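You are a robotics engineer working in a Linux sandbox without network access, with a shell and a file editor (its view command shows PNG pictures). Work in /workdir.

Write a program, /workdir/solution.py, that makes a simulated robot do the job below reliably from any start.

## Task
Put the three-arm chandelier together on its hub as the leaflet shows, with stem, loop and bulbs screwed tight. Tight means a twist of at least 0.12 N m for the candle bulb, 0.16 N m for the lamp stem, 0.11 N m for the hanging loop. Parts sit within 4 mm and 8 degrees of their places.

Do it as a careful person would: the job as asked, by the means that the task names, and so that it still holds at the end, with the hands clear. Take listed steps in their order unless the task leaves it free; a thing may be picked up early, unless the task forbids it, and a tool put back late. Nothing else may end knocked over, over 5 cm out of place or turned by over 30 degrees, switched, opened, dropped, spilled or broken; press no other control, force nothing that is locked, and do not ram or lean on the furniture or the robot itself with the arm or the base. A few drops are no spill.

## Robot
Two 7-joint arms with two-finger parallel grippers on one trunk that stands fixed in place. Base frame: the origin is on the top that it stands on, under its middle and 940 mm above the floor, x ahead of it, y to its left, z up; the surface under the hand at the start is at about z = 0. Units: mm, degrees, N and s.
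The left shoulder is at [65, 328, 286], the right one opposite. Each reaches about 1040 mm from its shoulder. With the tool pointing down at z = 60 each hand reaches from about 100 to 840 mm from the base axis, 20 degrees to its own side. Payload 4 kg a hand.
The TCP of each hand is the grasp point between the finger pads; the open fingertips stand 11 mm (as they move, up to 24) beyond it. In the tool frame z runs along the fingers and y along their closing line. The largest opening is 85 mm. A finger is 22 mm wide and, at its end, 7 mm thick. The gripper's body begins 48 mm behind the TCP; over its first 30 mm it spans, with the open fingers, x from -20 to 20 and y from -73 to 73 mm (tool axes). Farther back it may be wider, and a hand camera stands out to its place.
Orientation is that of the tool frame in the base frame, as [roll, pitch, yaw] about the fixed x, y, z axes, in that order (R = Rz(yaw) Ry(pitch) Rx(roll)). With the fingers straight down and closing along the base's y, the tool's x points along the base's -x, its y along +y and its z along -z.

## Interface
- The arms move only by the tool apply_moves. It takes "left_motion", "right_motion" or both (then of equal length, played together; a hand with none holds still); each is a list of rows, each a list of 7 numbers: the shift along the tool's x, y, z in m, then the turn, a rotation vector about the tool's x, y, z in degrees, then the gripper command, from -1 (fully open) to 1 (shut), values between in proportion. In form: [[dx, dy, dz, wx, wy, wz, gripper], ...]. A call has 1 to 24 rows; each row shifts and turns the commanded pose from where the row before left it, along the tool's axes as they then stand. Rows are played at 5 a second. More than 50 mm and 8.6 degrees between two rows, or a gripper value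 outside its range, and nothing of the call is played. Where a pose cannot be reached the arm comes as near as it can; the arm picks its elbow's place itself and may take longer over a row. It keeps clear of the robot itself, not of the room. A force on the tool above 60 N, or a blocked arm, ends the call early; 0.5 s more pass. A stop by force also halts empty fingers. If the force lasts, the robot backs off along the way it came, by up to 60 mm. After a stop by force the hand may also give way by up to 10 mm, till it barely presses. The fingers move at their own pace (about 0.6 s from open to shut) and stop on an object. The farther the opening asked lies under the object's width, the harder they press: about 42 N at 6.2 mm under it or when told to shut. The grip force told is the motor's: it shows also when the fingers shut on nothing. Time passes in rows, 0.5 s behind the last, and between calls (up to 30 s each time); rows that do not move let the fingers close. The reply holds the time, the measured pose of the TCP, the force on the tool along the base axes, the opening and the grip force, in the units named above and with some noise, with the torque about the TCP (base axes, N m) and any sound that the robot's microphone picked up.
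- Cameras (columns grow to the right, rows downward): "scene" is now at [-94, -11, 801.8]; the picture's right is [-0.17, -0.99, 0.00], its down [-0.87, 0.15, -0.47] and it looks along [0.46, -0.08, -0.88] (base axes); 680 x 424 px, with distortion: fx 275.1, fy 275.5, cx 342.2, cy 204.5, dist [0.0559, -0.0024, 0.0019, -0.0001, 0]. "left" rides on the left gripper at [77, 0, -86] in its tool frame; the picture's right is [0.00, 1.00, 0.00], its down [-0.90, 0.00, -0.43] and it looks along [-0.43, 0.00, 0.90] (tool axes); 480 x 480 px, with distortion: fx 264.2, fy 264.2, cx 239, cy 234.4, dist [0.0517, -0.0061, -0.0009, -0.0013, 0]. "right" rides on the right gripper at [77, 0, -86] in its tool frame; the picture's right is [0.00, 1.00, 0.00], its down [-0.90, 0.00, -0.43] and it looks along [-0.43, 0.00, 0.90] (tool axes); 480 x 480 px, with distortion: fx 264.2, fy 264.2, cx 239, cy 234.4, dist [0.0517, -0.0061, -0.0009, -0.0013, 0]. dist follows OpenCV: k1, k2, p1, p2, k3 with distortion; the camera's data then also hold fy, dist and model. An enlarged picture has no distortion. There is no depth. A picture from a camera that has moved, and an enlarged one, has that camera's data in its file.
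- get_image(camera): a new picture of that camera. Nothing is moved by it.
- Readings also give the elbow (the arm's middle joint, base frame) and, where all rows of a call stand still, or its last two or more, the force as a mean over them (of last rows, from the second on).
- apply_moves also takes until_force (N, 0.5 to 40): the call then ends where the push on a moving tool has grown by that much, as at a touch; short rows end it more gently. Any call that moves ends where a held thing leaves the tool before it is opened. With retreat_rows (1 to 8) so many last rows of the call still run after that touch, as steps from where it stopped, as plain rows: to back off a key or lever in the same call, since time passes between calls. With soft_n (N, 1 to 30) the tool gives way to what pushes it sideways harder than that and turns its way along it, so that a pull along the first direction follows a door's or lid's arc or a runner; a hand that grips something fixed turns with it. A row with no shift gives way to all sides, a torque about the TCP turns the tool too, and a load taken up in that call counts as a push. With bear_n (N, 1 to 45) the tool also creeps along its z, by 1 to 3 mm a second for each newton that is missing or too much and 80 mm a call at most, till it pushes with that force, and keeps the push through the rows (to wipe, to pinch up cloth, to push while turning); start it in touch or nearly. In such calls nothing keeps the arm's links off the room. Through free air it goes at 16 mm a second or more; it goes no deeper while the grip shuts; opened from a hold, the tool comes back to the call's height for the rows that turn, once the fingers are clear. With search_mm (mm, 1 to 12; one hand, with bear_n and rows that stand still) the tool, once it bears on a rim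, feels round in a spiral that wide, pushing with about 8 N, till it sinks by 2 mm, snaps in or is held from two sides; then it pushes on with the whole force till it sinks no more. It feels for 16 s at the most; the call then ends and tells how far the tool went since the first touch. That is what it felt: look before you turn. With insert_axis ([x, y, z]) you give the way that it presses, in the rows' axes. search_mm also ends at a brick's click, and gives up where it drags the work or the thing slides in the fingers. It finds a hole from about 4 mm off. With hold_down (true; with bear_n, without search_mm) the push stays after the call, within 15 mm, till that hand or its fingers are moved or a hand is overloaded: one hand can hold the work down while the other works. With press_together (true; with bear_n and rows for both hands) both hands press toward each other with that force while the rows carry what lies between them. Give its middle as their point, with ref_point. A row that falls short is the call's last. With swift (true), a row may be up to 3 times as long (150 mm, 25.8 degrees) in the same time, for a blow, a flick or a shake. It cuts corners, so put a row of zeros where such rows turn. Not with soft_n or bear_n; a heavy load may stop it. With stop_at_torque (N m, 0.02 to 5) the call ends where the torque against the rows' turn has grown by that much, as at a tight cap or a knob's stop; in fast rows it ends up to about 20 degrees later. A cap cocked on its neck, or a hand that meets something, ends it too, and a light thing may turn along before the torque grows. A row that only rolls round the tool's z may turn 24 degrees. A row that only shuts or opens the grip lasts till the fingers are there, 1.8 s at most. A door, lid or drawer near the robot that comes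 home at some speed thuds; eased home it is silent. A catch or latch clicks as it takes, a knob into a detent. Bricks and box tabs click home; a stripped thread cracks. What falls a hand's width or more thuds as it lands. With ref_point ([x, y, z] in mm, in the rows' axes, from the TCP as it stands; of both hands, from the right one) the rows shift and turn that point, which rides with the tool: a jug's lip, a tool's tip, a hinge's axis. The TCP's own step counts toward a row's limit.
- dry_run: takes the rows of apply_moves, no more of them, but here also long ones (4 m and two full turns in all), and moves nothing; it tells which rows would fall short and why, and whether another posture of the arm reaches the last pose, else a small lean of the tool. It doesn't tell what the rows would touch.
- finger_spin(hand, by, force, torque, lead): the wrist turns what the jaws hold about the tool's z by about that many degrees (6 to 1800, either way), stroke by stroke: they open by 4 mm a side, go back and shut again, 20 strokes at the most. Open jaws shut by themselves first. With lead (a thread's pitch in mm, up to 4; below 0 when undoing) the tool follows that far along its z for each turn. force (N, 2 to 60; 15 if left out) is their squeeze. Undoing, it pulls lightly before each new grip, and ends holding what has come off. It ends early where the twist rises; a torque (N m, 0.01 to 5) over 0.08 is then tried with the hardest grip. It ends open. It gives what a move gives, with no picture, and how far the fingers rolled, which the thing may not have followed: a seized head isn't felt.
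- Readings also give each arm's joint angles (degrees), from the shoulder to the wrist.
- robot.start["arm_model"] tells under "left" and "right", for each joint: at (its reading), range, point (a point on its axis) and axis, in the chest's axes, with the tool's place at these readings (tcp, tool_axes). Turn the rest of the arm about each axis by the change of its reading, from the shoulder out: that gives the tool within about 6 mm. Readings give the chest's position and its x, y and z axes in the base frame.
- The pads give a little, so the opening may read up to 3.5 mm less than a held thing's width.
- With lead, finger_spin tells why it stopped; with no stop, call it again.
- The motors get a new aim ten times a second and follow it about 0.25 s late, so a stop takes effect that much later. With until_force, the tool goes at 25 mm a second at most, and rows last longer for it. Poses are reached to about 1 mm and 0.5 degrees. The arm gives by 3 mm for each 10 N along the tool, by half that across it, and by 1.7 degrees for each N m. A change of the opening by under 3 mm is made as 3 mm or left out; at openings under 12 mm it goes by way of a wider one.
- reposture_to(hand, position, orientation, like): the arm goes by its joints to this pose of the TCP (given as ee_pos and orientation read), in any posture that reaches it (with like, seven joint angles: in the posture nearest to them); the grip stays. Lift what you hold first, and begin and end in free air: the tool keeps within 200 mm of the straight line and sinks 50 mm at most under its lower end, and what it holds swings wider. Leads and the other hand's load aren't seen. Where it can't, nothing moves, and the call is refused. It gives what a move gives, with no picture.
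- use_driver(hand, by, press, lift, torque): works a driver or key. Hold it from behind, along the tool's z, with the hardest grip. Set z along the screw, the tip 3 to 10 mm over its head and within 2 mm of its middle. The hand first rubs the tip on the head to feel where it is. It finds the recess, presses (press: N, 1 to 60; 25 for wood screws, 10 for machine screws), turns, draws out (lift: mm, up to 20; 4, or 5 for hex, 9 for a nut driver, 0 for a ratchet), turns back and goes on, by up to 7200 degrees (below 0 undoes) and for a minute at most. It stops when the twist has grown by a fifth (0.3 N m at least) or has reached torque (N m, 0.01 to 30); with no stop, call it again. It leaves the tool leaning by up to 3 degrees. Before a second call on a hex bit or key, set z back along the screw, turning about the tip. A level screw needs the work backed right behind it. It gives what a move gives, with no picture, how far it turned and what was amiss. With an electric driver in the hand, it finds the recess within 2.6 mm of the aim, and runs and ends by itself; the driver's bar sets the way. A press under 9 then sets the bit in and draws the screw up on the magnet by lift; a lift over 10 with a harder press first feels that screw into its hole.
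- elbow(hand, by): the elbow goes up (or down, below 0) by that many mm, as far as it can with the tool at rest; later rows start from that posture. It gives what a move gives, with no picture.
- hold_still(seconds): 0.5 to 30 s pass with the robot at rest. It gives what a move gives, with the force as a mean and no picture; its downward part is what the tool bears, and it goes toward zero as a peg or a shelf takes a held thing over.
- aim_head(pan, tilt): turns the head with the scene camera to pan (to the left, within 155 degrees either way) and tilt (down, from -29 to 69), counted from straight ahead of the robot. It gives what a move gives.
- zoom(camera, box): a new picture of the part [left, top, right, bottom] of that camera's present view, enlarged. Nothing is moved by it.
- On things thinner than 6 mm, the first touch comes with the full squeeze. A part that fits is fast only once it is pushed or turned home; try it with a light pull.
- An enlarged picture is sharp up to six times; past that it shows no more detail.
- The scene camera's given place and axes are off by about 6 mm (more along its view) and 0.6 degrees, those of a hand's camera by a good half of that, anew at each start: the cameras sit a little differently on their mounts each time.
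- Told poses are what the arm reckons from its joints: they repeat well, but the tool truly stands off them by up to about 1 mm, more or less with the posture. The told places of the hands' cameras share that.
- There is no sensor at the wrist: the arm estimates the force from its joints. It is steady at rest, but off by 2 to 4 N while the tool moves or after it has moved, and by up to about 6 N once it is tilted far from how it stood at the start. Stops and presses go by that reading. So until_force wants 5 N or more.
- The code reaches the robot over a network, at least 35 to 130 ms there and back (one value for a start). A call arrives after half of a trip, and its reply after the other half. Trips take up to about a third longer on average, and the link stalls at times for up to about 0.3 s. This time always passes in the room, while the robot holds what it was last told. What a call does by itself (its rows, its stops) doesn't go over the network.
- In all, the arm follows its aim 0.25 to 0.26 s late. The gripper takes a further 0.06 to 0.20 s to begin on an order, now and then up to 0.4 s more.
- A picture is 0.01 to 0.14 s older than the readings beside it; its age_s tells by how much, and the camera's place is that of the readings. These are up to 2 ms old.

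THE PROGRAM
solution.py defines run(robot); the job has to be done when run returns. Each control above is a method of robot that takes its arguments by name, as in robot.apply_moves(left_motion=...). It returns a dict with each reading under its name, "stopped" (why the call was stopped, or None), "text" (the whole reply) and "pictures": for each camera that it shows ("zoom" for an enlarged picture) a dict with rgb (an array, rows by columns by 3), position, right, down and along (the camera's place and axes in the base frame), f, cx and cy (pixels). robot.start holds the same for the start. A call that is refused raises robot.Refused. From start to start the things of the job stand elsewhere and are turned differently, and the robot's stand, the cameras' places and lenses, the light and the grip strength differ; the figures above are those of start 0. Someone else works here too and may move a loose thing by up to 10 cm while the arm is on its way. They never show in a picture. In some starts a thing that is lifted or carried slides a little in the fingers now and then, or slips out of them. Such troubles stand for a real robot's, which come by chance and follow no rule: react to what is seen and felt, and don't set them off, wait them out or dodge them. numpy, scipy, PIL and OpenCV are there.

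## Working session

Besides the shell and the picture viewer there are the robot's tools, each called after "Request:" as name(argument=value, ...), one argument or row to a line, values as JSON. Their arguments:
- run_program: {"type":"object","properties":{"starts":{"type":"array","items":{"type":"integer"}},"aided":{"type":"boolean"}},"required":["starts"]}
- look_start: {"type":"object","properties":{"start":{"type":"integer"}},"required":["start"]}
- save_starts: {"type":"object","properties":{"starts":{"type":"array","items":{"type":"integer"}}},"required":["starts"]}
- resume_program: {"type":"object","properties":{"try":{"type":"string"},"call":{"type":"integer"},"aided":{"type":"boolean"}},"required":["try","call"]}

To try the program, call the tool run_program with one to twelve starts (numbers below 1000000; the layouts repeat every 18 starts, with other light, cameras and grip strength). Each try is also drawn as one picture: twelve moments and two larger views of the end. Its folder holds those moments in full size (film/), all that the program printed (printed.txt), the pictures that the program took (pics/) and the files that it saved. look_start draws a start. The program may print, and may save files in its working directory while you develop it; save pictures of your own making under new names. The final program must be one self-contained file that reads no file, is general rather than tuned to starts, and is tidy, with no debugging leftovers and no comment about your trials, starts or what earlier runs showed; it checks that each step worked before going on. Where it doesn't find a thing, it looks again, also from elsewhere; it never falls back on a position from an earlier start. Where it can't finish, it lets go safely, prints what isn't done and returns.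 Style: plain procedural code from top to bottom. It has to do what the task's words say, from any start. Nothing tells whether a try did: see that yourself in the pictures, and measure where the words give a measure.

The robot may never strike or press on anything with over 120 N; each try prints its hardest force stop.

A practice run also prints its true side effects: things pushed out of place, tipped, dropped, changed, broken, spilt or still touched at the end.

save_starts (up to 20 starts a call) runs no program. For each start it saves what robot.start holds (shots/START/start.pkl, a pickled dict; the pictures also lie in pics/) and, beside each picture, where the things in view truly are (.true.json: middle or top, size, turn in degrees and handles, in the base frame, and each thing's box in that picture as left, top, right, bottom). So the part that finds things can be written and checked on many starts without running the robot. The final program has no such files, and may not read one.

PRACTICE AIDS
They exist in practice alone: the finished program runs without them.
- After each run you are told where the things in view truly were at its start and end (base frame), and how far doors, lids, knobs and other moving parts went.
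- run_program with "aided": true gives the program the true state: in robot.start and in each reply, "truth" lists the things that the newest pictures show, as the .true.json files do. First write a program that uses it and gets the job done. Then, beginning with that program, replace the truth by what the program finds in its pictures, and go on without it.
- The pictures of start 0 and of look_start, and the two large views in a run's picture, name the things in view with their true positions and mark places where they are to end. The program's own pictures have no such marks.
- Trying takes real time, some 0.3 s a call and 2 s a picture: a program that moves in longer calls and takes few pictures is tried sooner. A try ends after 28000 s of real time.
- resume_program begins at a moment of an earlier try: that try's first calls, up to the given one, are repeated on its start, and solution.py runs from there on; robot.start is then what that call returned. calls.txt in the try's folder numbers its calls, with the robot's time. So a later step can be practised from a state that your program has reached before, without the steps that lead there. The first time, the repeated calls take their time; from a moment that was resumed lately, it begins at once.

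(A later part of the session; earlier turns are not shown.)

Request:
run_program(
  starts=[223,241,243,245,247,248,249,250,253,254,255,261],
)

```text
start 223: the program ran to its end; ended at 1775 s after 1335 calls; force stops 0; side effects: none; picture: runs/047_start223/film.png
truly, at the start (base frame, mm): lamp arm middle [323.0, 224.0, 19.0], turned -10.0 degrees; drip cup middle [219.0, -153.0, 15.0], turned 93.0 degrees; candle sleeve middle [393.0, -275.0, 32.0], turned 131.0 degrees; lamp arm middle [137.0, 365.0, 13.0], turned -63.0 degrees; drip cup middle [399.0, -143.0, 14.0], turned 97.0 degrees; candle sleeve middle [472.0, -111.0, 13.0], turned -178.0 degrees; lamp arm middle [439.0, 175.0, 19.0], turned 58.0 degrees; drip cup middle [335.0, -266.0, 15.0], turned -179.0 degrees; candle sleeve middle [556.0, -255.0, 13.0], turned -92.0 degrees; hub cover middle [201.0, 214.0, 17.0], turned 96.0 degrees; candle bulb middle [136.0, -253.0, 17.0], turned 132.0 degrees; candle bulb middle [466.0, -312.0, 26.0], turned 122.0 degrees; candle bulb middle [516.0, -123.0, 17.0], turned 152.0 degrees; lamp stem middle [349.0, -397.0, 17.0], turned -94.0 degrees; hanging loop middle [530.0, -311.0, 13.0], turned -134.0 degrees; lamp hub middle [357.0, 2.0, 73.0], turned -92.0 degrees
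truly, at the end (base frame, mm): lamp arm middle [287.0, 5.0, 101.0], turned 176.0 degrees; drip cup middle [242.0, 9.0, 98.0], turned 22.0 degrees; candle sleeve middle [425.0, 93.0, 119.0], turned -175.0 degrees; lamp arm middle [387.0, -63.0, 101.0], turned -66.0 degrees; drip cup middle [405.0, -105.0, 98.0], turned 101.0 degrees; candle sleeve middle [405.0, -105.0, 119.0], turned -82.0 degrees; lamp arm middle [398.0, 57.0, 101.0], turned 53.0 degrees; drip cup middle [425.0, 93.0, 98.0], turned -148.0 degrees; candle sleeve middle [242.0, 8.0, 119.0], turned -100.0 degrees; hub cover middle [357.0, 1.0, 98.0], turned 31.0 degrees; candle bulb middle [405.0, -104.0, 173.0], turned -26.0 degrees; candle bulb middle [425.0, 93.0, 173.0], turned 158.0 degrees; candle bulb middle [242.0, 8.0, 173.0], turned 115.0 degrees; lamp stem middle [357.0, 0.0, 162.0], turned -96.0 degrees; hanging loop middle [357.0, 0.0, 233.0], turned 26.0 degrees; mug middle [458.0, 629.0, 47.0], turned 108.0 degrees
truly, parts that move: kettle lid turns from 0 (shut) to 82 (open) degrees: -0 at the start, -0 to -0 on the way, -0 at the end
The chandelier is assembled.

start 241: the program ran to its end; ended at 1919 s after 1352 calls; force stops 0; side effects: none; picture: runs/047_start241/film.png
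truly, at the start (base frame, mm): lamp arm middle [322.0, 224.0, 19.0], turned -10.0 degrees; drip cup middle [219.0, -153.0, 15.0], turned 93.0 degrees; candle sleeve middle [393.0, -275.0, 32.0], turned 131.0 degrees; lamp arm middle [137.0, 365.0, 13.0], turned -63.0 degrees; drip cup middle [399.0, -143.0, 14.0], turned 97.0 degrees; candle sleeve middle [472.0, -111.0, 13.0], turned -178.0 degrees; lamp arm middle [439.0, 175.0, 19.0], turned 58.0 degrees; drip cup middle [335.0, -266.0, 15.0], turned -179.0 degrees; candle sleeve middle [556.0, -255.0, 13.0], turned -92.0 degrees; hub cover middle [200.0, 214.0, 17.0], turned 97.0 degrees; candle bulb middle [136.0, -253.0, 17.0], turned 132.0 degrees; candle bulb middle [467.0, -312.0, 26.0], turned 122.0 degrees; candle bulb middle [516.0, -123.0, 17.0], turned 152.0 degrees; lamp stem middle [349.0, -397.0, 17.0], turned -94.0 degrees; hanging loop middle [531.0, -311.0, 13.0], turned -134.0 degrees; lamp hub middle [357.0, 2.0, 73.0], turned -92.0 degrees
truly, at the end (base frame, mm): lamp arm middle [287.0, 6.0, 101.0], turned 177.0 degrees; drip cup middle [242.0, 8.0, 98.0], turned -141.0 degrees; candle sleeve middle [423.0, 96.0, 119.0], turned -176.0 degrees; lamp arm middle [387.0, -62.0, 101.0], turned -65.0 degrees; drip cup middle [406.0, -103.0, 98.0], turned 102.0 degrees; candle sleeve middle [406.0, -102.0, 119.0], turned -79.0 degrees; lamp arm middle [397.0, 59.0, 101.0], turned 54.0 degrees; drip cup middle [423.0, 95.0, 98.0], turned -155.0 degrees; candle sleeve middle [243.0, 8.0, 119.0], turned -98.0 degrees; hub cover middle [357.0, 3.0, 98.0], turned 43.0 degrees; candle bulb middle [406.0, -103.0, 173.0], turned -25.0 degrees; candle bulb middle [242.0, 8.0, 173.0], turned 72.0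 degrees; candle bulb middle [423.0, 96.0, 173.0], turned -152.0 degrees; lamp stem middle [357.0, 2.0, 162.0], turned -85.0 degrees; hanging loop middle [357.0, 2.0, 233.0], turned 42.0 degrees; mug middle [458.0, 629.0, 47.0], turned 108.0 degrees
truly, parts that move: kettle lid turns from 0 (shut) to 82 (open) degrees: -0 at the start, -0 to -0 on the way, -0 at the end
Setback: the arm has slid in the fingers.
Setback: the sleeve has to be gripped in another way.
The chandelier is assembled.

start 243: the program ran to its end; ended at 1755 s after 1350 calls; force stops 0; side effects: none; picture: runs/047_start243/film.png
truly, at the start (base frame, mm): lamp arm middle [202.0, 141.0, 19.0], turned 121.0 degrees; drip cup middle [201.0, -335.0, 15.0], turned 101.0 degrees; lamp arm middle [334.0, 108.0, 19.0], turned 144.0 degrees; drip cup middle [459.0, -464.0, 15.0], turned 87.0 degrees; candle sleeve middle [342.0, -354.0, 32.0], turned -24.0 degrees; lamp arm middle [190.0, 202.0, 19.0], turned -71.0 degrees; drip cup middle [398.0, -280.0, 15.0], turned -5.0 degrees; candle sleeve middle [265.0, -383.0, 32.0], turned 165.0 degrees; hub cover middle [530.0, 18.0, 17.0], turned -173.0 degrees; candle bulb middle [249.0, -470.0, 26.0], turned 122.0 degrees; candle bulb middle [397.0, -410.0, 26.0], turned 103.0 degrees; candle bulb middle [275.0, -284.0, 26.0], turned 7.0 degrees; lamp stem middle [448.0, -194.0, 16.0], turned -59.0 degrees; hanging loop middle [523.0, -441.0, 16.0], turned -132.0 degrees; lamp hub middle [357.0, -98.0, 73.0], turned -92.0 degrees; lamp jig middle [357.0, -98.0, 26.0], turned -92.0 degrees
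truly, at the end (base frame, mm): lamp arm middle [388.0, -162.0, 101.0], turned -65.0 degrees; drip cup middle [406.0, -202.0, 98.0], turned -31.0 degrees; candle sleeve middle [406.0, -202.0, 119.0], turned -48.0 degrees; lamp arm middle [397.0, -40.0, 101.0], turned 55.0 degrees; drip cup middle [243.0, -92.0, 98.0], turned 152.0 degrees; candle sleeve middle [422.0, -4.0, 119.0], turned 40.0 degrees; lamp arm middle [287.0, -95.0, 101.0], turned 177.0 degrees; drip cup middle [423.0, -4.0, 98.0], turned 10.0 degrees; candle sleeve middle [243.0, -92.0, 119.0], turned 100.0 degrees; hub cover middle [357.0, -98.0, 98.0], turned 106.0 degrees; candle bulb middle [407.0, -203.0, 173.0], turned 62.0 degrees; candle bulb middle [242.0, -92.0, 173.0], turned 161.0 degrees; candle bulb middle [422.0, -3.0, 173.0], turned 132.0 degrees; lamp stem middle [357.0, -98.0, 162.0], turned -134.0 degrees; hanging loop middle [357.0, -98.0, 233.0], turned 31.0 degrees; mug middle [458.0, 529.0, 47.0], turned 108.0 degrees
truly, parts that move: kettle lid turns from 0 (shut) to 82 (open) degrees: -0 at the start, -0 to -0 on the way, -0 at the end
Setback: the loop has slid in the fingers.
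Setback: the bulb has slid in the fingers.
The chandelier is assembled.

start 245: the program ran to its end; ended at 1806 s after 1415 calls; force stops 0; side effects: none; picture: runs/047_start245/film.png
truly, at the start (base frame, mm): lamp arm middle [200.0, 220.0, 19.0], turned 105.0 degrees; drip cup middle [219.0, -189.0, 15.0], turned -94.0 degrees; candle sleeve middle [314.0, -379.0, 32.0], turned -50.0 degrees; lamp arm middle [445.0, 299.0, 23.0], turned 96.0 degrees; drip cup middle [380.0, -185.0, 15.0], turned 88.0 degrees; candle sleeve middle [202.0, -269.0, 32.0], turned 55.0 degrees; lamp arm middle [351.0, 110.0, 17.0], turned 153.0 degrees; drip cup middle [310.0, -273.0, 15.0], turned -169.0 degrees; candle sleeve middle [482.0, -380.0, 32.0], turned -90.0 degrees; hub cover middle [189.0, 118.0, 14.0], turned 140.0 degrees; candle bulb middle [294.0, -113.0, 17.0], turned 176.0 degrees; candle bulb middle [397.0, -296.0, 27.0], turned 138.0 degrees; candle bulb middle [173.0, -351.0, 26.0], turned 159.0 degrees; lamp stem middle [514.0, -259.0, 25.0], turned -131.0 degrees; hanging loop middle [527.0, -160.0, 13.0], turned 96.0 degrees; lamp hub middle [357.0, 2.0, 73.0], turned -92.0 degrees
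truly, at the end (base frame, mm): lamp arm middle [387.0, -62.0, 101.0], turned -66.0 degrees; drip cup middle [405.0, -102.0, 98.0], turned -77.0 degrees; candle sleeve middle [243.0, 14.0, 119.0], turned 10.0 degrees; lamp arm middle [287.0, 9.0, 101.0], turned 174.0 degrees; drip cup middle [422.0, 97.0, 98.0], turned -108.0 degrees; candle sleeve middle [405.0, -102.0, 119.0], turned 1.0 degrees; lamp arm middle [397.0, 60.0, 101.0], turned 55.0 degrees; drip cup middle [243.0, 14.0, 98.0], turned -149.0 degrees; candle sleeve middle [422.0, 97.0, 119.0], turned -30.0 degrees; hub cover middle [358.0, 2.0, 98.0], turned -22.0 degrees; candle bulb middle [423.0, 97.0, 173.0], turned -20.0 degrees; candle bulb middle [243.0, 14.0, 173.0], turned 42.0 degrees; candle bulb middle [405.0, -103.0, 173.0], turned 149.0 degrees; lamp stem middle [357.0, 2.0, 162.0], turned 100.0 degrees; hanging loop middle [357.0, 2.0, 233.0], turned 34.0 degrees; mug middle [458.0, 629.0, 47.0], turned 108.0 degrees
truly, parts that move: kettle lid turns from 0 (shut) to 82 (open) degrees: -0 at the start, -0 to -0 on the way, -0 at the end
Setback: the arm has slid in the fingers.
Setback: the fingers missed the cup.
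Setback: the bulb has slid in the fingers.
The chandelier is assembled.

start 247: the program ran to its end; ended at 1762 s after 1352 calls; force stops 0; side effects: none; picture: runs/047_start247/film.png
truly, at the start (base frame, mm): lamp arm middle [245.0, 169.0, 19.0], turned 54.0 degrees; drip cup middle [180.0, -130.0, 12.0], turned -126.0 degrees; candle sleeve middle [129.0, -296.0, 13.0], turned -92.0 degrees; lamp arm middle [373.0, 276.0, 31.0], turned -46.0 degrees; drip cup middle [278.0, -263.0, 15.0], turned -101.0 degrees; candle sleeve middle [453.0, -109.0, 13.0], turned -175.0 degrees; lamp arm middle [290.0, 259.0, 23.0], turned -27.0 degrees; drip cup middle [323.0, -149.0, 15.0], turned 61.0 degrees; candle sleeve middle [510.0, -382.0, 32.0], turned -137.0 degrees; hub cover middle [505.0, 125.0, 16.0], turned -45.0 degrees; candle bulb middle [150.0, -363.0, 18.0], turned 117.0 degrees; candle bulb middle [550.0, -208.0, 17.0], turned 19.0 degrees; candle bulb middle [390.0, -189.0, 26.0], turned 109.0 degrees; lamp stem middle [287.0, -373.0, 25.0], turned 78.0 degrees; hanging loop middle [450.0, -341.0, 17.0], turned 24.0 degrees; kettle lid middle [734.0, 484.0, 214.0], turned to -0.0 degrees (shut 0.0, open 82.0)
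truly, at the end (base frame, mm): lamp arm middle [386.0, -60.0, 101.0], turned -65.0 degrees; drip cup middle [405.0, -101.0, 98.0], turned -7.0 degrees; candle sleeve middle [242.0, 11.0, 119.0], turned 61.0 degrees; lamp arm middle [286.0, 8.0, 101.0], turned 176.0 degrees; drip cup middle [242.0, 11.0, 98.0], turned -52.0 degrees; candle sleeve middle [405.0, -101.0, 119.0], turned 60.0 degrees; lamp arm middle [397.0, 60.0, 101.0], turned 53.0 degrees; drip cup middle [423.0, 96.0, 98.0], turned 158.0 degrees; candle sleeve middle [423.0, 96.0, 119.0], turned -82.0 degrees; hub cover middle [356.0, 3.0, 98.0], turned 176.0 degrees; candle bulb middle [241.0, 11.0, 173.0], turned 70.0 degrees; candle bulb middle [405.0, -101.0, 173.0], turned 60.0 degrees; candle bulb middle [424.0, 96.0, 173.0], turned -145.0 degrees; lamp stem middle [356.0, 3.0, 162.0], turned 94.0 degrees; hanging loop middle [356.0, 3.0, 233.0], turned 37.0 degrees; mug middle [458.0, 629.0, 47.0], turned 108.0 degrees
truly, parts that move: kettle lid turns from 0 (shut) to 82 (open) degrees: -0 at the start, -0 to -0 on the way, -0 at the end
Setback: the loop has slid in the fingers.
Setback: the sleeve has slid in the fingers.
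Setback: the sleeve has slid in the fingers.
Setback: the bulb has slid in the fingers.
The chandelier is assembled.

start 248: the program ran to its end; ended at 1730 s after 1320 calls; force stops 0; side effects: none; picture: runs/047_start248/film.png
truly, at the start (base frame, mm): lamp arm middle [408.0, 195.0, 19.0], turned 79.0 degrees; drip cup middle [174.0, -146.0, 13.0], turned -14.0 degrees; candle sleeve middle [177.0, -365.0, 32.0], turned -129.0 degrees; lamp arm middle [214.0, 299.0, 17.0], turned 142.0 degrees; drip cup middle [308.0, -203.0, 15.0], turned -94.0 degrees; candle sleeve middle [460.0, -292.0, 32.0], turned -142.0 degrees; lamp arm middle [558.0, 229.0, 16.0], turned 75.0 degrees; drip cup middle [326.0, -275.0, 15.0], turned -16.0 degrees; candle sleeve middle [453.0, -366.0, 32.0], turned 57.0 degrees; hub cover middle [191.0, 111.0, 14.0], turned 28.0 degrees; candle bulb middle [153.0, -254.0, 19.0], turned 115.0 degrees; candle bulb middle [339.0, -376.0, 27.0], turned -99.0 degrees; candle bulb middle [540.0, -313.0, 17.0], turned -28.0 degrees; lamp stem middle [495.0, -178.0, 25.0], turned -77.0 degrees; hanging loop middle [461.0, -229.0, 17.0], turned -16.0 degrees; lamp hub middle [357.0, 2.0, 73.0], turned -92.0 degrees
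truly, at the end (base frame, mm): lamp arm middle [288.0, 8.0, 101.0], turned 174.0 degrees; drip cup middle [424.0, 95.0, 98.0], turned 37.0 degrees; candle sleeve middle [424.0, 95.0, 119.0], turned 161.0 degrees; lamp arm middle [385.0, -63.0, 101.0], turned -68.0 degrees; drip cup middle [243.0, 13.0, 98.0], turned -114.0 degrees; candle sleeve middle [243.0, 13.0, 119.0], turned -91.0 degrees; lamp arm middle [398.0, 59.0, 101.0], turned 54.0 degrees; drip cup middle [401.0, -104.0, 98.0], turned 50.0 degrees; candle sleeve middle [401.0, -104.0, 119.0], turned 114.0 degrees; hub cover middle [357.0, 2.0, 98.0], turned 61.0 degrees; candle bulb middle [424.0, 95.0, 173.0], turned -178.0 degrees; candle bulb middle [243.0, 13.0, 173.0], turned 41.0 degrees; candle bulb middle [401.0, -105.0, 173.0], turned 178.0 degrees; lamp stem middle [357.0, 1.0, 162.0], turned 127.0 degrees; hanging loop middle [357.0, 1.0, 233.0], turned 41.0 degrees; mug middle [458.0, 629.0, 47.0], turned 108.0 degrees
truly, parts that move: kettle lid turns from 0 (shut) to 82 (open) degrees: -0 at the start, -0 to -0 on the way, -0 at the end; kettle switch turns from 0 (shut) to 14 (open) degrees: 0 at the start, 0 to 0 on the way, 0 at the end
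The chandelier is assembled.

start 249: the program ran to its end; ended at 1843 s after 1408 calls; force stops 0; side effects: none; picture: runs/047_start249/film.png
truly, at the start (base frame, mm): lamp arm middle [128.0, 72.0, 10.0], turned 90.0 degrees; drip cup middle [221.0, -293.0, 15.0], turned -92.0 degrees; candle sleeve middle [218.0, -368.0, 32.0], turned -92.0 degrees; lamp arm middle [316.0, 135.0, 19.0], turned 140.0 degrees; drip cup middle [322.0, -361.0, 15.0], turned 61.0 degrees; candle sleeve middle [243.0, -229.0, 23.0], turned 3.0 degrees; lamp arm middle [445.0, 30.0, 15.0], turned 93.0 degrees; drip cup middle [399.0, -299.0, 15.0], turned -92.0 degrees; candle sleeve middle [500.0, -390.0, 32.0], turned -80.0 degrees; hub cover middle [492.0, 41.0, 17.0], turned -124.0 degrees; candle bulb middle [406.0, -357.0, 26.0], turned 137.0 degrees; candle bulb middle [495.0, -449.0, 26.0], turned 175.0 degrees; lamp stem middle [542.0, -290.0, 23.0], turned 54.0 degrees; hanging loop middle [410.0, -498.0, 9.0], turned 86.0 degrees; lamp hub middle [357.0, -98.0, 73.0], turned -92.0 degrees; lamp arm board middle [354.0, 144.0, 20.0], turned -90.0 degrees
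truly, at the end (base frame, mm): lamp arm middle [388.0, -161.0, 101.0], turned -64.0 degrees; drip cup middle [408.0, -202.0, 98.0], turned 161.0 degrees; candle sleeve middle [408.0, -201.0, 119.0], turned 166.0 degrees; lamp arm middle [287.0, -92.0, 101.0], turned 174.0 degrees; drip cup middle [243.0, -87.0, 98.0], turned 154.0 degrees; candle sleeve middle [243.0, -87.0, 119.0], turned -57.0 degrees; lamp arm middle [396.0, -40.0, 101.0], turned 56.0 degrees; drip cup middle [421.0, -2.0, 98.0], turned -173.0 degrees; candle sleeve middle [421.0, -2.0, 119.0], turned -80.0 degrees; hub cover middle [357.0, -98.0, 98.0], turned 9.0 degrees; candle bulb middle [408.0, -201.0, 173.0], turned -80.0 degrees; candle bulb middle [421.0, -2.0, 173.0], turned 160.0 degrees; candle bulb middle [243.0, -87.0, 173.0], turned 37.0 degrees; lamp stem middle [357.0, -98.0, 162.0], turned 90.0 degrees; hanging loop middle [357.0, -98.0, 233.0], turned 44.0 degrees; mug middle [458.0, 529.0, 47.0], turned 108.0 degrees
truly, parts that move: kettle lid turns from 0 (shut) to 82 (open) degrees: -0 at the start, -0 to -0 on the way, -0 at the end
Setback: the arm has slid in the fingers.
Setback: the fingers missed the sleeve.
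Setback: the bulb has slid in the fingers.
Setback: the bulb has slid in the fingers.
The chandelier is assembled.

start 250: the program ran to its end; ended at 1931 s after 1436 calls; force stops 0; side effects: none; picture: runs/047_start250/film.png
truly, at the start (base frame, mm): lamp arm middle [236.0, 276.0, 19.0], turned -158.0 degrees; drip cup middle [529.0, -269.0, 15.0], turned 53.0 degrees; candle sleeve middle [467.0, -167.0, 32.0], turned -90.0 degrees; lamp arm middle [286.0, 264.0, 27.0], turned 23.0 degrees; drip cup middle [161.0, -269.0, 12.0], turned -74.0 degrees; candle sleeve middle [326.0, -246.0, 32.0], turned -10.0 degrees; lamp arm middle [583.0, 135.0, 10.0], turned 112.0 degrees; drip cup middle [407.0, -162.0, 15.0], turned 164.0 degrees; candle sleeve middle [430.0, -267.0, 32.0], turned -93.0 degrees; hub cover middle [328.0, 121.0, 17.0], turned -74.0 degrees; candle bulb middle [236.0, -300.0, 26.0], turned 44.0 degrees; candle bulb middle [337.0, -361.0, 26.0], turned 175.0 degrees; candle bulb middle [267.0, -360.0, 26.0], turned 156.0 degrees; lamp stem middle [506.0, -192.0, 24.0], turned 154.0 degrees; hanging loop middle [485.0, -362.0, 17.0], turned 29.0 degrees; lamp hub middle [357.0, 2.0, 73.0], turned -92.0 degrees
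truly, at the end (base frame, mm): lamp arm middle [388.0, -61.0, 101.0], turned -65.0 degrees; drip cup middle [244.0, 15.0, 98.0], turned 50.0 degrees; candle sleeve middle [423.0, 97.0, 119.0], turned -125.0 degrees; lamp arm middle [397.0, 60.0, 101.0], turned 55.0 degrees; drip cup middle [423.0, 97.0, 98.0], turned -74.0 degrees; candle sleeve middle [406.0, -102.0, 119.0], turned 30.0 degrees; lamp arm middle [288.0, 9.0, 101.0], turned 173.0 degrees; drip cup middle [407.0, -102.0, 98.0], turned -110.0 degrees; candle sleeve middle [243.0, 15.0, 119.0], turned -63.0 degrees; hub cover middle [358.0, 1.0, 98.0], turned 32.0 degrees; candle bulb middle [423.0, 97.0, 173.0], turned 140.0 degrees; candle bulb middle [243.0, 15.0, 173.0], turned -53.0 degrees; candle bulb middle [407.0, -102.0, 173.0], turned -28.0 degrees; lamp stem middle [357.0, 2.0, 162.0], turned -55.0 degrees; hanging loop middle [357.0, 2.0, 233.0], turned 29.0 degrees; mug middle [458.0, 629.0, 47.0], turned 108.0 degrees
truly, parts that move: kettle lid turns from 0 (shut) to 82 (open) degrees: -0 at the start, -0 to -0 on the way, -0 at the end
Setback: the arm slipped out of the fingers.
Setback: the stem has slid in the fingers.
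Setback: the loop has slid in the fingers.
Setback: the bulb has slid in the fingers.
The chandelier is assembled.

start 253: the program ran to its end; ended at 1766 s after 1315 calls; force stops 0; side effects: none; picture: runs/047_start253/film.png
truly, at the start (base frame, mm): lamp arm middle [158.0, 104.0, 17.0], turned 122.0 degrees; drip cup middle [228.0, -260.0, 15.0], turned -79.0 degrees; candle sleeve middle [163.0, -262.0, 23.0], turned -42.0 degrees; lamp arm middle [276.0, 214.0, 36.0], turned -170.0 degrees; candle sleeve middle [363.0, -387.0, 32.0], turned 177.0 degrees; lamp arm middle [423.0, -35.0, 16.0], turned 16.0 degrees; drip cup middle [408.0, -251.0, 15.0], turned 51.0 degrees; candle sleeve middle [460.0, -444.0, 32.0], turned -3.0 degrees; hub cover middle [333.0, 84.0, 17.0], turned 174.0 degrees; candle bulb middle [307.0, -381.0, 26.0], turned -31.0 degrees; candle bulb middle [133.0, -281.0, 17.0], turned 173.0 degrees; candle bulb middle [505.0, -371.0, 26.0], turned -136.0 degrees; lamp stem middle [502.0, -453.0, 25.0], turned 120.0 degrees; hanging loop middle [438.0, -360.0, 17.0], turned 77.0 degrees; kettle lid middle [733.0, 384.0, 214.0], turned to -0.0 degrees (shut 0.0, open 82.0); tumbler middle [482.0, 358.0, 46.0], turned -92.0 degrees
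truly, at the end (base frame, mm): lamp arm middle [288.0, -93.0, 101.0], turned 175.0 degrees; drip cup middle [410.0, -200.0, 98.0], turned -91.0 degrees; candle sleeve middle [243.0, -90.0, 119.0], turned -135.0 degrees; lamp arm middle [389.0, -161.0, 101.0], turned -63.0 degrees; drip cup middle [243.0, -89.0, 98.0], turned -29.0 degrees; candle sleeve middle [420.0, -2.0, 119.0], turned -137.0 degrees; lamp arm middle [395.0, -39.0, 101.0], turned 57.0 degrees; drip cup middle [420.0, -2.0, 98.0], turned 93.0 degrees; candle sleeve middle [410.0, -200.0, 119.0], turned 46.0 degrees; hub cover middle [357.0, -99.0, 98.0], turned -14.0 degrees; candle bulb middle [420.0, -2.0, 173.0], turned 101.0 degrees; candle bulb middle [243.0, -89.0, 173.0], turned 145.0 degrees; candle bulb middle [410.0, -201.0, 173.0], turned 156.0 degrees; lamp stem middle [357.0, -98.0, 162.0], turned 122.0 degrees; hanging loop middle [357.0, -98.0, 233.0], turned 36.0 degrees; mug middle [458.0, 529.0, 47.0], turned 108.0 degrees
truly, parts that move: kettle lid turns from 0 (shut) to 82 (open) degrees: -0 at the start, -0 to -0 on the way, -0 at the end
Setback: the left arm cannot reach the sleeve.
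Setback: the bulb has slid in the fingers.
The chandelier is assembled.

start 254: the program ran to its end; ended at 1842 s after 1305 calls; force stops 0; side effects: none; picture: runs/047_start254/film.png
truly, at the start (base frame, mm): lamp arm middle [179.0, 266.0, 21.0], turned -131.0 degrees; drip cup middle [161.0, -134.0, 11.0], turned 118.0 degrees; candle sleeve middle [407.0, -242.0, 32.0], turned -43.0 degrees; lamp arm middle [397.0, 215.0, 23.0], turned -130.0 degrees; drip cup middle [248.0, -245.0, 15.0], turned 6.0 degrees; candle sleeve middle [336.0, -213.0, 32.0], turned 46.0 degrees; lamp arm middle [550.0, 248.0, 11.0], turned 99.0 degrees; drip cup middle [481.0, -157.0, 15.0], turned -169.0 degrees; candle sleeve middle [299.0, -130.0, 23.0], turned -123.0 degrees; hub cover middle [215.0, 124.0, 17.0], turned 25.0 degrees; candle bulb middle [250.0, -359.0, 26.0], turned 144.0 degrees; candle bulb middle [305.0, -344.0, 56.0], turned -92.0 degrees; candle bulb middle [512.0, -230.0, 26.0], turned -100.0 degrees; lamp stem middle [467.0, -367.0, 25.0], turned -179.0 degrees; hanging loop middle [367.0, -387.0, 13.0], turned 130.0 degrees; lamp hub middle [357.0, 2.0, 73.0], turned -92.0 degrees
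truly, at the end (base frame, mm): lamp arm middle [387.0, -62.0, 101.0], turned -66.0 degrees; drip cup middle [243.0, 12.0, 98.0], turned 130.0 degrees; candle sleeve middle [405.0, -102.0, 119.0], turned 8.0 degrees; lamp arm middle [397.0, 59.0, 101.0], turned 55.0 degrees; drip cup middle [406.0, -102.0, 98.0], turned -154.0 degrees; candle sleeve middle [243.0, 12.0, 119.0], turned 89.0 degrees; lamp arm middle [287.0, 8.0, 101.0], turned 174.0 degrees; drip cup middle [422.0, 96.0, 98.0], turned 159.0 degrees; candle sleeve middle [422.0, 96.0, 119.0], turned -110.0 degrees; hub cover middle [357.0, 2.0, 98.0], turned 167.0 degrees; candle bulb middle [243.0, 12.0, 173.0], turned 73.0 degrees; candle bulb middle [423.0, 96.0, 173.0], turned 28.0 degrees; candle bulb middle [405.0, -103.0, 173.0], turned 103.0 degrees; lamp stem middle [357.0, 2.0, 162.0], turned 137.0 degrees; hanging loop middle [357.0, 2.0, 233.0], turned 33.0 degrees; mug middle [458.0, 629.0, 47.0], turned 108.0 degrees
truly, parts that move: kettle lid turns from 0 (shut) to 82 (open) degrees: -0 at the start, -0 to -0 on the way, -0 at the end; kettle switch turns from 0 (shut) to 14 (open) degrees: 0 at the start, 0 to 0 on the way, 0 at the end
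Setback: the loop has slid in the fingers.
Setback: the loop has slid in the fingers.
Setback: the bulb has slid in the fingers.
The chandelier is assembled.

start 255: the program ran to its end; ended at 2212 s after 1659 calls; force stops 0; side effects: none; picture: runs/047_start255/film.png
truly, at the start (base frame, mm): lamp arm middle [460.0, -9.0, 16.0], turned 39.0 degrees; drip cup middle [178.0, -146.0, 15.0], turned -102.0 degrees; candle sleeve middle [541.0, -321.0, 23.0], turned 159.0 degrees; lamp arm middle [284.0, 260.0, 19.0], turned 70.0 degrees; drip cup middle [296.0, -133.0, 15.0], turned -164.0 degrees; candle sleeve middle [498.0, -235.0, 32.0], turned -84.0 degrees; lamp arm middle [374.0, 324.0, 22.0], turned -83.0 degrees; drip cup middle [449.0, -174.0, 15.0], turned 163.0 degrees; candle sleeve middle [335.0, -240.0, 32.0], turned 49.0 degrees; hub cover middle [211.0, 260.0, 17.0], turned -4.0 degrees; candle bulb middle [253.0, -228.0, 26.0], turned 27.0 degrees; candle bulb middle [401.0, -359.0, 26.0], turned -141.0 degrees; candle bulb middle [306.0, -325.0, 26.0], turned -155.0 degrees; lamp stem middle [229.0, -317.0, 24.0], turned -30.0 degrees; hanging loop middle [416.0, -298.0, 17.0], turned 47.0 degrees; lamp hub middle [357.0, 2.0, 73.0], turned -92.0 degrees
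truly, at the end (base frame, mm): lamp arm middle [395.0, 60.0, 101.0], turned 58.0 degrees; drip cup middle [243.0, 9.0, 98.0], turned -94.0 degrees; candle sleeve middle [243.0, 9.0, 119.0], turned 29.0 degrees; lamp arm middle [388.0, -62.0, 101.0], turned -65.0 degrees; drip cup middle [407.0, -103.0, 98.0], turned 141.0 degrees; candle sleeve middle [418.0, 97.0, 119.0], turned -41.0 degrees; lamp arm middle [287.0, 5.0, 101.0], turned 175.0 degrees; drip cup middle [419.0, 97.0, 98.0], turned -113.0 degrees; candle sleeve middle [406.0, -103.0, 119.0], turned 95.0 degrees; hub cover middle [358.0, 1.0, 98.0], turned 22.0 degrees; candle bulb middle [407.0, -103.0, 173.0], turned 100.0 degrees; candle bulb middle [419.0, 98.0, 173.0], turned 165.0 degrees; candle bulb middle [242.0, 8.0, 173.0], turned 87.0 degrees; lamp stem middle [357.0, 1.0, 162.0], turned 162.0 degrees; hanging loop middle [357.0, 1.0, 233.0], turned 40.0 degrees; mug middle [458.0, 629.0, 47.0], turned 108.0 degrees
truly, parts that move: kettle lid turns from 0 (shut) to 82 (open) degrees: -0 at the start, -0 to -0 on the way, -0 at the end
Setback: the arm has slid in the fingers.
Setback: the arm had to be put down.
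Setback: the fingers missed the stem.
Setback: the fingers missed the stem.
Setback: the stem had to be put down.
The chandelier is assembled.

start 261: the program ran to its end; ended at 2003 s after 1489 calls; force stops 0; side effects: none; picture: runs/047_start261/film.png
truly, at the start (base frame, mm): lamp arm middle [202.0, 141.0, 19.0], turned 121.0 degrees; drip cup middle [201.0, -335.0, 15.0], turned 101.0 degrees; lamp arm middle [334.0, 108.0, 19.0], turned 144.0 degrees; drip cup middle [459.0, -464.0, 15.0], turned 87.0 degrees; candle sleeve middle [342.0, -354.0, 32.0], turned -24.0 degrees; lamp arm middle [190.0, 202.0, 19.0], turned -71.0 degrees; drip cup middle [398.0, -280.0, 15.0], turned -5.0 degrees; candle sleeve middle [265.0, -383.0, 32.0], turned 165.0 degrees; hub cover middle [530.0, 18.0, 17.0], turned -173.0 degrees; candle bulb middle [249.0, -470.0, 26.0], turned 122.0 degrees; candle bulb middle [397.0, -410.0, 26.0], turned 103.0 degrees; candle bulb middle [275.0, -284.0, 26.0], turned 7.0 degrees; lamp stem middle [448.0, -194.0, 16.0], turned -59.0 degrees; hanging loop middle [523.0, -441.0, 16.0], turned -132.0 degrees; kettle lid middle [734.0, 384.0, 214.0], turned to -0.0 degrees (shut 0.0, open 82.0); tumbler middle [482.0, 358.0, 46.0], turned -92.0 degrees
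truly, at the end (base frame, mm): lamp arm middle [387.0, -161.0, 101.0], turned -65.0 degrees; drip cup middle [425.0, -5.0, 98.0], turned -55.0 degrees; candle sleeve middle [425.0, -6.0, 119.0], turned -32.0 degrees; lamp arm middle [398.0, -41.0, 101.0], turned 53.0 degrees; drip cup middle [406.0, -201.0, 98.0], turned -20.0 degrees; candle sleeve middle [242.0, -89.0, 119.0], turned 38.0 degrees; drip cup middle [242.0, -89.0, 98.0], turned -2.0 degrees; candle sleeve middle [405.0, -201.0, 119.0], turned 89.0 degrees; hub cover middle [357.0, -97.0, 98.0], turned 166.0 degrees; candle bulb middle [425.0, -6.0, 173.0], turned 136.0 degrees; candle bulb middle [405.0, -202.0, 173.0], turned -139.0 degrees; candle bulb middle [242.0, -89.0, 173.0], turned 4.0 degrees; lamp stem middle [357.0, -98.0, 162.0], turned -137.0 degrees; hanging loop middle [357.0, -98.0, 233.0], turned 38.0 degrees; mug middle [458.0, 529.0, 47.0], turned 108.0 degrees; tumbler middle [482.0, 358.0, 46.0], turned -92.0 degrees
truly, parts that move: kettle lid turns from 0 (shut) to 82 (open) degrees: -0 at the start, -0 to -0 on the way, -0 at the end
Setback: the arm slipped out of the fingers.
Setback: the arm slipped out of the fingers.
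The chandelier is assembled.
```

```bash
cd /workdir; mkdir -p keep/src_v5 && cp src/*.py keep/src_v5/; for d in runs/047_*; do echo "== $d refused $(grep -c REFUSED $d/log.txt) short $(grep apply_moves $d/log.txt | grep -c 'out of reach') thud $(grep -c thud $d/log.txt)"; grep -h REFUSED $d/log.txt | cut -c1-20,85-170; grep apply_moves $d/log.txt | grep 'out of reach' | cut -c1-70,120-300; done
```

```text
== runs/047_start223 refused 0 short 0 thud 0
== runs/047_start241 refused 1 short 2 thud 0
[376 480]    . REFUSd right [ -37.1  100.6 -167.   113.8   54.5  117.5  175.2]
[936 1248]    . apply_moves r {'right_motion': 21} [437.7 -40.5 343.8]g 0.0 j7 -108.7 [71, 54, 58, 44, -2, 118, -109]  ['right hand out of reach, approached as far as the arm can: row 6 (row 6: joint 6 at its end (1 is at the shoulder); short by 9.0 m
[937 1249]    . apply_moves r {'right_motion': 3} [437.6 -39.6 347.7]  0.0 j7 -108.6 [72, 53, 58, 44, -2, 118, -109]  ['right hand out of reach, approached as far as the arm can: row 1 (row 1: joint 6 at its end (1 is at the shoulder); short by 24.0 m
== runs/047_start243 refused 0 short 0 thud 0
== runs/047_start245 refused 3 short 0 thud 0
[281 332]    . REFUSd left [  91.2  -50.    82.5  115.3    5.6   64.5 -100.7]
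[386 431]    . REFUSd left [ 91.1 -47.8  84.8 114.9   3.1  64.7 -97.5]
[752 941]    . REFUSd right [ 90.3 -37.7  93.6 115.5  -7.8  65.  -83.3]
== runs/047_start247 refused 2 short 0 thud 0
[129 175]    . REFUSd left [ 89.8 -37.8  93.7 115.3  -7.9  65.1 -82.6]
[279 334]    . REFUSd left [ 97.2 -22.2 116.9 115.  -23.8  72.3 -60.5]
== runs/047_start248 refused 0 short 0 thud 0
== runs/047_start249 refused 0 short 0 thud 0
== runs/047_start250 refused 1 short 0 thud 0
[432 513]    . REFUSd left [-165.3  -24.5 -113.2  112.2  -44.9  101.6  -23.2]
== runs/047_start253 refused 1 short 0 thud 0
[900 1135]    . REFUed left [ -31.4   96.7 -156.2  119.    61.5  104.3  171.2]
== runs/047_start254 refused 0 short 0 thud 0
== runs/047_start255 refused 0 short 0 thud 0
== runs/047_start261 refused 1 short 0 thud 0
[1074 1384]    . REFved right [ 86.5 -55.2  85.6 105.1  10.3  78.5 -94.7]
```

```bash
cd /workdir && python3 - <<'EOF'
import glob,re
for d in sorted(glob.glob('runs/047_*')):
    L=open(d+'/log.txt').read().split('\n'); last=None; out=[]
    for l in L:
        if ' TW ' in l: last=l.split(' TW ')[1]
        if 'FITTED' in l and last: out.append(last); last=None
    print(d[-3:],' | '.join(out))
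EOF
```

```text
223 stem 1101:0.36/0.44 | loop 1095:0.41/0.40 | bulb 1086:0.47/0.47 | bulb 1086:0.63/0.65 | bulb 1089:0.42/0.57
241 stem 1107:0.43/0.39 | loop 1083:0.38/0.47 | bulb 1077:0.28/0.26 | bulb 1083:0.25/0.17 | bulb 1089:0.39/0.47
243 stem 1101:0.25/0.23 | loop 1089:0.21/0.28 | bulb 1095:0.27/0.15 | bulb 1083:0.15/0.20 | bulb 1155:0.51/0.52
245 stem 1110:0.41/0.31 | loop 1086:0.46/0.41 | bulb 1086:0.76/0.76 | bulb 1077:0.28/0.31 | bulb 1086:0.33/0.32
247 stem 1101:0.34/0.34 | loop 1083:0.32/0.40 | bulb 1086:0.59/0.52 | bulb 1119:0.33/0.37 | bulb 1086:0.38/0.40
248 stem 1116:0.22/0.31 | loop 1083:0.42/0.40 | bulb 1083:0.24/0.15 | bulb 1095:0.39/0.52 | bulb 1116:0.49/0.48
249 stem 1098:0.24/0.33 | loop 1077:0.25/0.25 | bulb 1086:0.62/0.57 | bulb 1086:0.36/0.47 | bulb 1083:0.32/0.28
250 stem 1110:0.38/0.35 | loop 1092:0.40/0.40 | bulb 1086:0.46/0.47 | bulb 1083:0.30/0.27 | bulb 1083:0.66/0.60
253 stem 1104:0.24/0.39 | loop 1092:0.44/0.35 | bulb 1131:0.21/0.27 | bulb 1146:0.63/0.66 | bulb 1080:0.24/0.30
254 stem 1101:0.33/0.37 | loop 1086:0.37/0.39 | bulb 1077:0.23/0.23 | bulb 1080:0.23/0.25 | bulb 1086:0.43/0.36
255 stem 1107:0.52/0.40 | loop 1086:0.51/0.60 | bulb 1080:0.29/0.26 | bulb 1086:0.67/0.65 | bulb 1083:0.45/0.55
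261 stem 1110:0.34/0.38 | loop 1083:0.38/0.41 | bulb 1122:0.51/0.42 | bulb 1083:0.27/0.23 | bulb 1107:0.45/0.43
```

```bash
cd /workdir && python3 - <<'EOF'
import glob,re
for d in sorted(glob.glob('runs/047_*')):
    L=open(d+'/log.txt').read().split('\n'); S=[]
    for l in L:
        if ' TW ' in l: S.append(l.split(' TW ')[1].split())
        if 'FITTED' in l and S:
            a,b=map(float,S[-1][1].split(':')[1].split('/'))
            if (a+b)/2<0.29: print(d[-3:],S[0][0],' '.join(s[1] for s in S if float(s[1].split(':')[0])>1000))
            S=[]
EOF
for s in 241 245 250 253 261; do echo == $s; grep -A7 REFUSED runs/047_start$s/log.txt | sed -E 's/F \[.*j7//' | cut -c1-150 | head -9; done
```

```text
241 bulb 1050:-0.02/0.01 1068:0.17/0.16 1074:0.23/0.20 1077:0.28/0.26
241 bulb 1050:0.01/0.01 1068:0.14/0.29 1074:0.15/0.19 1077:0.20/0.19 1080:0.19/0.21 1083:0.25/0.17
243 stem 1035:0.21/0.17 1050:-0.16/-0.05 1092:0.34/0.31 1098:0.21/0.31 1101:0.25/0.23
243 loop 1065:0.18/0.11 1077:0.15/0.15 1080:0.10/0.18 1083:0.14/0.23 1086:0.16/0.29 1089:0.21/0.28
243 bulb 1050:-0.03/-0.11 1080:0.17/0.20 1083:0.18/0.24 1086:0.19/0.19 1092:0.15/0.15 1095:0.27/0.15
243 bulb 1050:0.06/0.20 1068:0.19/0.16 1077:0.24/0.37 1080:0.18/0.16 1083:0.15/0.20
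248 stem 1050:0.14/0.08 1092:0.19/0.17 1104:0.31/0.24 1107:0.23/0.19 1110:0.20/0.13 1113:0.21/0.27 1116:0.22/0.31
248 bulb 1050:-0.03/0.00 1068:0.18/0.08 1074:0.18/0.17 1077:0.22/0.22 1080:0.24/0.21 1083:0.24/0.15
249 stem 1050:0.07/0.03 1092:0.21/0.21 1095:0.32/0.33 1098:0.24/0.33
249 loop 1059:0.17/0.15 1065:0.16/0.07 1068:0.16/0.14 1071:0.20/0.16 1074:0.23/0.16 1077:0.25/0.25
250 bulb 1041:0.17/0.02 1050:-0.18/-0.03 1062:0.17/0.11 1068:0.33/0.19 1071:0.25/0.17 1074:0.21/0.30 1083:0.30/0.27
253 bulb 1047:0.24/0.21 1050:0.17/0.01 1125:0.34/0.36 1131:0.21/0.27
253 bulb 1050:-0.15/-0.04 1074:0.24/0.19 1077:0.38/0.30 1080:0.24/0.30
254 bulb 1050:-0.02/0.03 1068:0.14/0.14 1071:0.20/0.16 1074:0.22/0.25 1077:0.23/0.23
254 bulb 1050:0.03/-0.04 1068:0.22/0.29 1071:0.16/0.17 1074:0.16/0.16 1080:0.23/0.25
255 bulb 1050:0.01/0.02 1074:0.19/0.16 1077:0.31/0.24 1080:0.29/0.26
261 bulb 1050:-0.11/-0.08 1068:0.17/0.06 1074:0.15/0.15 1077:0.26/0.20 1080:0.24/0.21 1083:0.27/0.23
== 241
[376 480]    . REFUSED reposture_to was refused: it found no way there; nothing moved right [ -37.1  100.6 -167.   113.8   54.5  117.5  175.2]
[378 486]    . apply_moves r {'right_motion': 24} [ 371.4 -447.5  366.4]  64.4 [-84, 41, -104, 88, 28, 97, 64]  
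[379 489]    . apply_moves r {'right_motion': 13} [ 378.5 -517.7  400. ]  9.1 [-82, 21, -75, 79, 20, 95, 9]  
[380 495]    . reposture_to r {} [ 380.4 -520.5  399.5]  35.4 [-8, 8, 27, 81, -4, 92, 35]  
[382 499]    . apply_moves r {'right_motion': 16} [ 357.9 -287.7  290. ]  -37.6 [-3, 14, 34, 114, -41, 88, -38]  
[384 503]    . apply_moves l {'left_motion': 16} [358.2 291.8 290. ]  -37.1 [-5, 14, 33, 114, -41, 88, -37]  
[384 503] > follow_lamp right cpu 44
[387 503]   fit follow_lamp 4 jig 0.98 d0.2/0.1 [357.2   3.   26.6] 
== 245
[281 332]    . REFUSED reposture_to was refused: it found no way there; nothing moved left [  91.2  -50.    82.5  115.3    5.6   64.5 -100.7]
[282 334]    . reposture_to l {} [334.5 311.9 329. ]  -86.5 [74, -37, 76, 115, -4, 69, -86]  
[283 335]    . reposture_to l {} [318.4 311.3 348.8]  -75.9 [58, -26, 67, 115, -12, 73, -76]  
[284 337]    . reposture_to l {} [313.1 301.  350. ]  -65.9 [40, -16, 57, 115, -19, 77, -66]  
[285 338]    . reposture_to l {} [320.3 290.6 335.9]  -57.0 [25, -7, 48, 114, -26, 80, -57]  
[286 340]    . reposture_to l {} [337.  286.  313.8]  -46.7 [13, 3, 42, 114, -33, 84, -47]  
[287 341]    . reposture_to l {} [356.8 291.6 290.4]  -36.6 [-4, 14, 34, 114, -41, 89, -37]  
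[289 345]    . apply_moves l {'left_motion': 15} [369.2 339.8 274.1]  -110.3 [-4, 26, 48, 110, -44, 100, -110]  
--
== 250
[432 513]    . REFUSED reposture_to was refused: it found no way there; nothing moved left [-165.3  -24.5 -113.2  112.2  -44.9  101.6  -23.2]
[433 515]    . reposture_to l {} [347.4 279.7 328.8]  -24.9 [-139, -18, -89, 112, -44, 100, -25]  
[434 517]    . reposture_to l {} [335.8 277.6 365.9]  -27.5 [-112, -12, -65, 113, -44, 97, -28]  
[435 519]    . reposture_to l {} [330.4 286.8 384.4]  -30.1 [-81, -5, -37, 113, -43, 94, -30]  
[436 521]    . reposture_to l {} [336.5 297.1 374.7]  -31.7 [-66, 1, -24, 113, -42, 92, -32]  
[437 523]    . reposture_to l {} [350.7 299.  338.1]  -33.9 [-30, 8, 9, 114, -42, 90, -34]  
[438 525]    . reposture_to l {} [357.1 291.  289.2]  -37.0 [-4, 14, 33, 114, -41, 88, -37]  
[438 525] > follow_lamp left cpu 62
== 253
[900 1135]    . REFUSED reposture_to was refused: it found no way there; nothing moved left [ -31.4   96.7 -156.2  119.    61.5  104.3  171.2]
[902 1141]    . apply_moves l {'left_motion': 24} [372.3 410.3 384.3]  63.0 [-79, 44, -111, 87, 29, 100, 63]  
[903 1144]    . apply_moves l {'left_motion': 14} [380.3 519.9 400.5]  7.1 [-83, 23, -80, 79, 23, 96, 7]  
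[904 1150]    . reposture_to l {} [380.1 519.6 399.4]  35.2 [-9, 8, 26, 82, -4, 91, 35]  
[906 1154]    . apply_moves l {'left_motion': 17} [356.1 190.6 289.9]  -49.5 [6, 8, 24, 121, -47, 76, -50]  
[908 1158]    . apply_moves r {'right_motion': 17} [ 357.  -388.3  290.5]  -20.6 [-6, 26, 52, 104, -39, 103, -21]  
[908 1158] > follow_lamp left cpu 151
[911 1158]   fit follow_lamp 4 jig 0.89 d0.3/0.0 [357.  -97.9  26.5] 
== 261
[1074 1384]    . REFUSED reposture_to was refused: it found no way there; nothing moved right [ 86.5 -55.2  85.6 105.1  10.3  78.5 -94.7]
[1075 1386]    . reposture_to r {} [ 324.9 -387.5  346.7]  -82.3 [71, -42, 78, 107, 0, 80, -82]  
[1076 1388]    . reposture_to r {} [ 304.5 -365.   375.5]  -72.2 [55, -30, 69, 108, -8, 82, -72]  
[1077 1389]    . reposture_to r {} [ 300.7 -335.5  377.5]  -62.6 [38, -19, 59, 110, -17, 84, -63]  
[1078 1390]    . reposture_to r {} [ 313.2 -309.3  358.4]  -54.8 [25, -9, 50, 111, -24, 85, -55]  
[1079 1392]    . reposture_to r {} [ 334.5 -293.7  326. ]  -45.6 [17, 2, 48, 113, -32, 86, -46]  
[1080 1394]    . reposture_to r {} [ 356.8 -388.3  289.9]  -25.9 [-15, 22, 38, 105, -37, 99, -26]  
[1080 1394] > follow_lamp right cpu 151
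```

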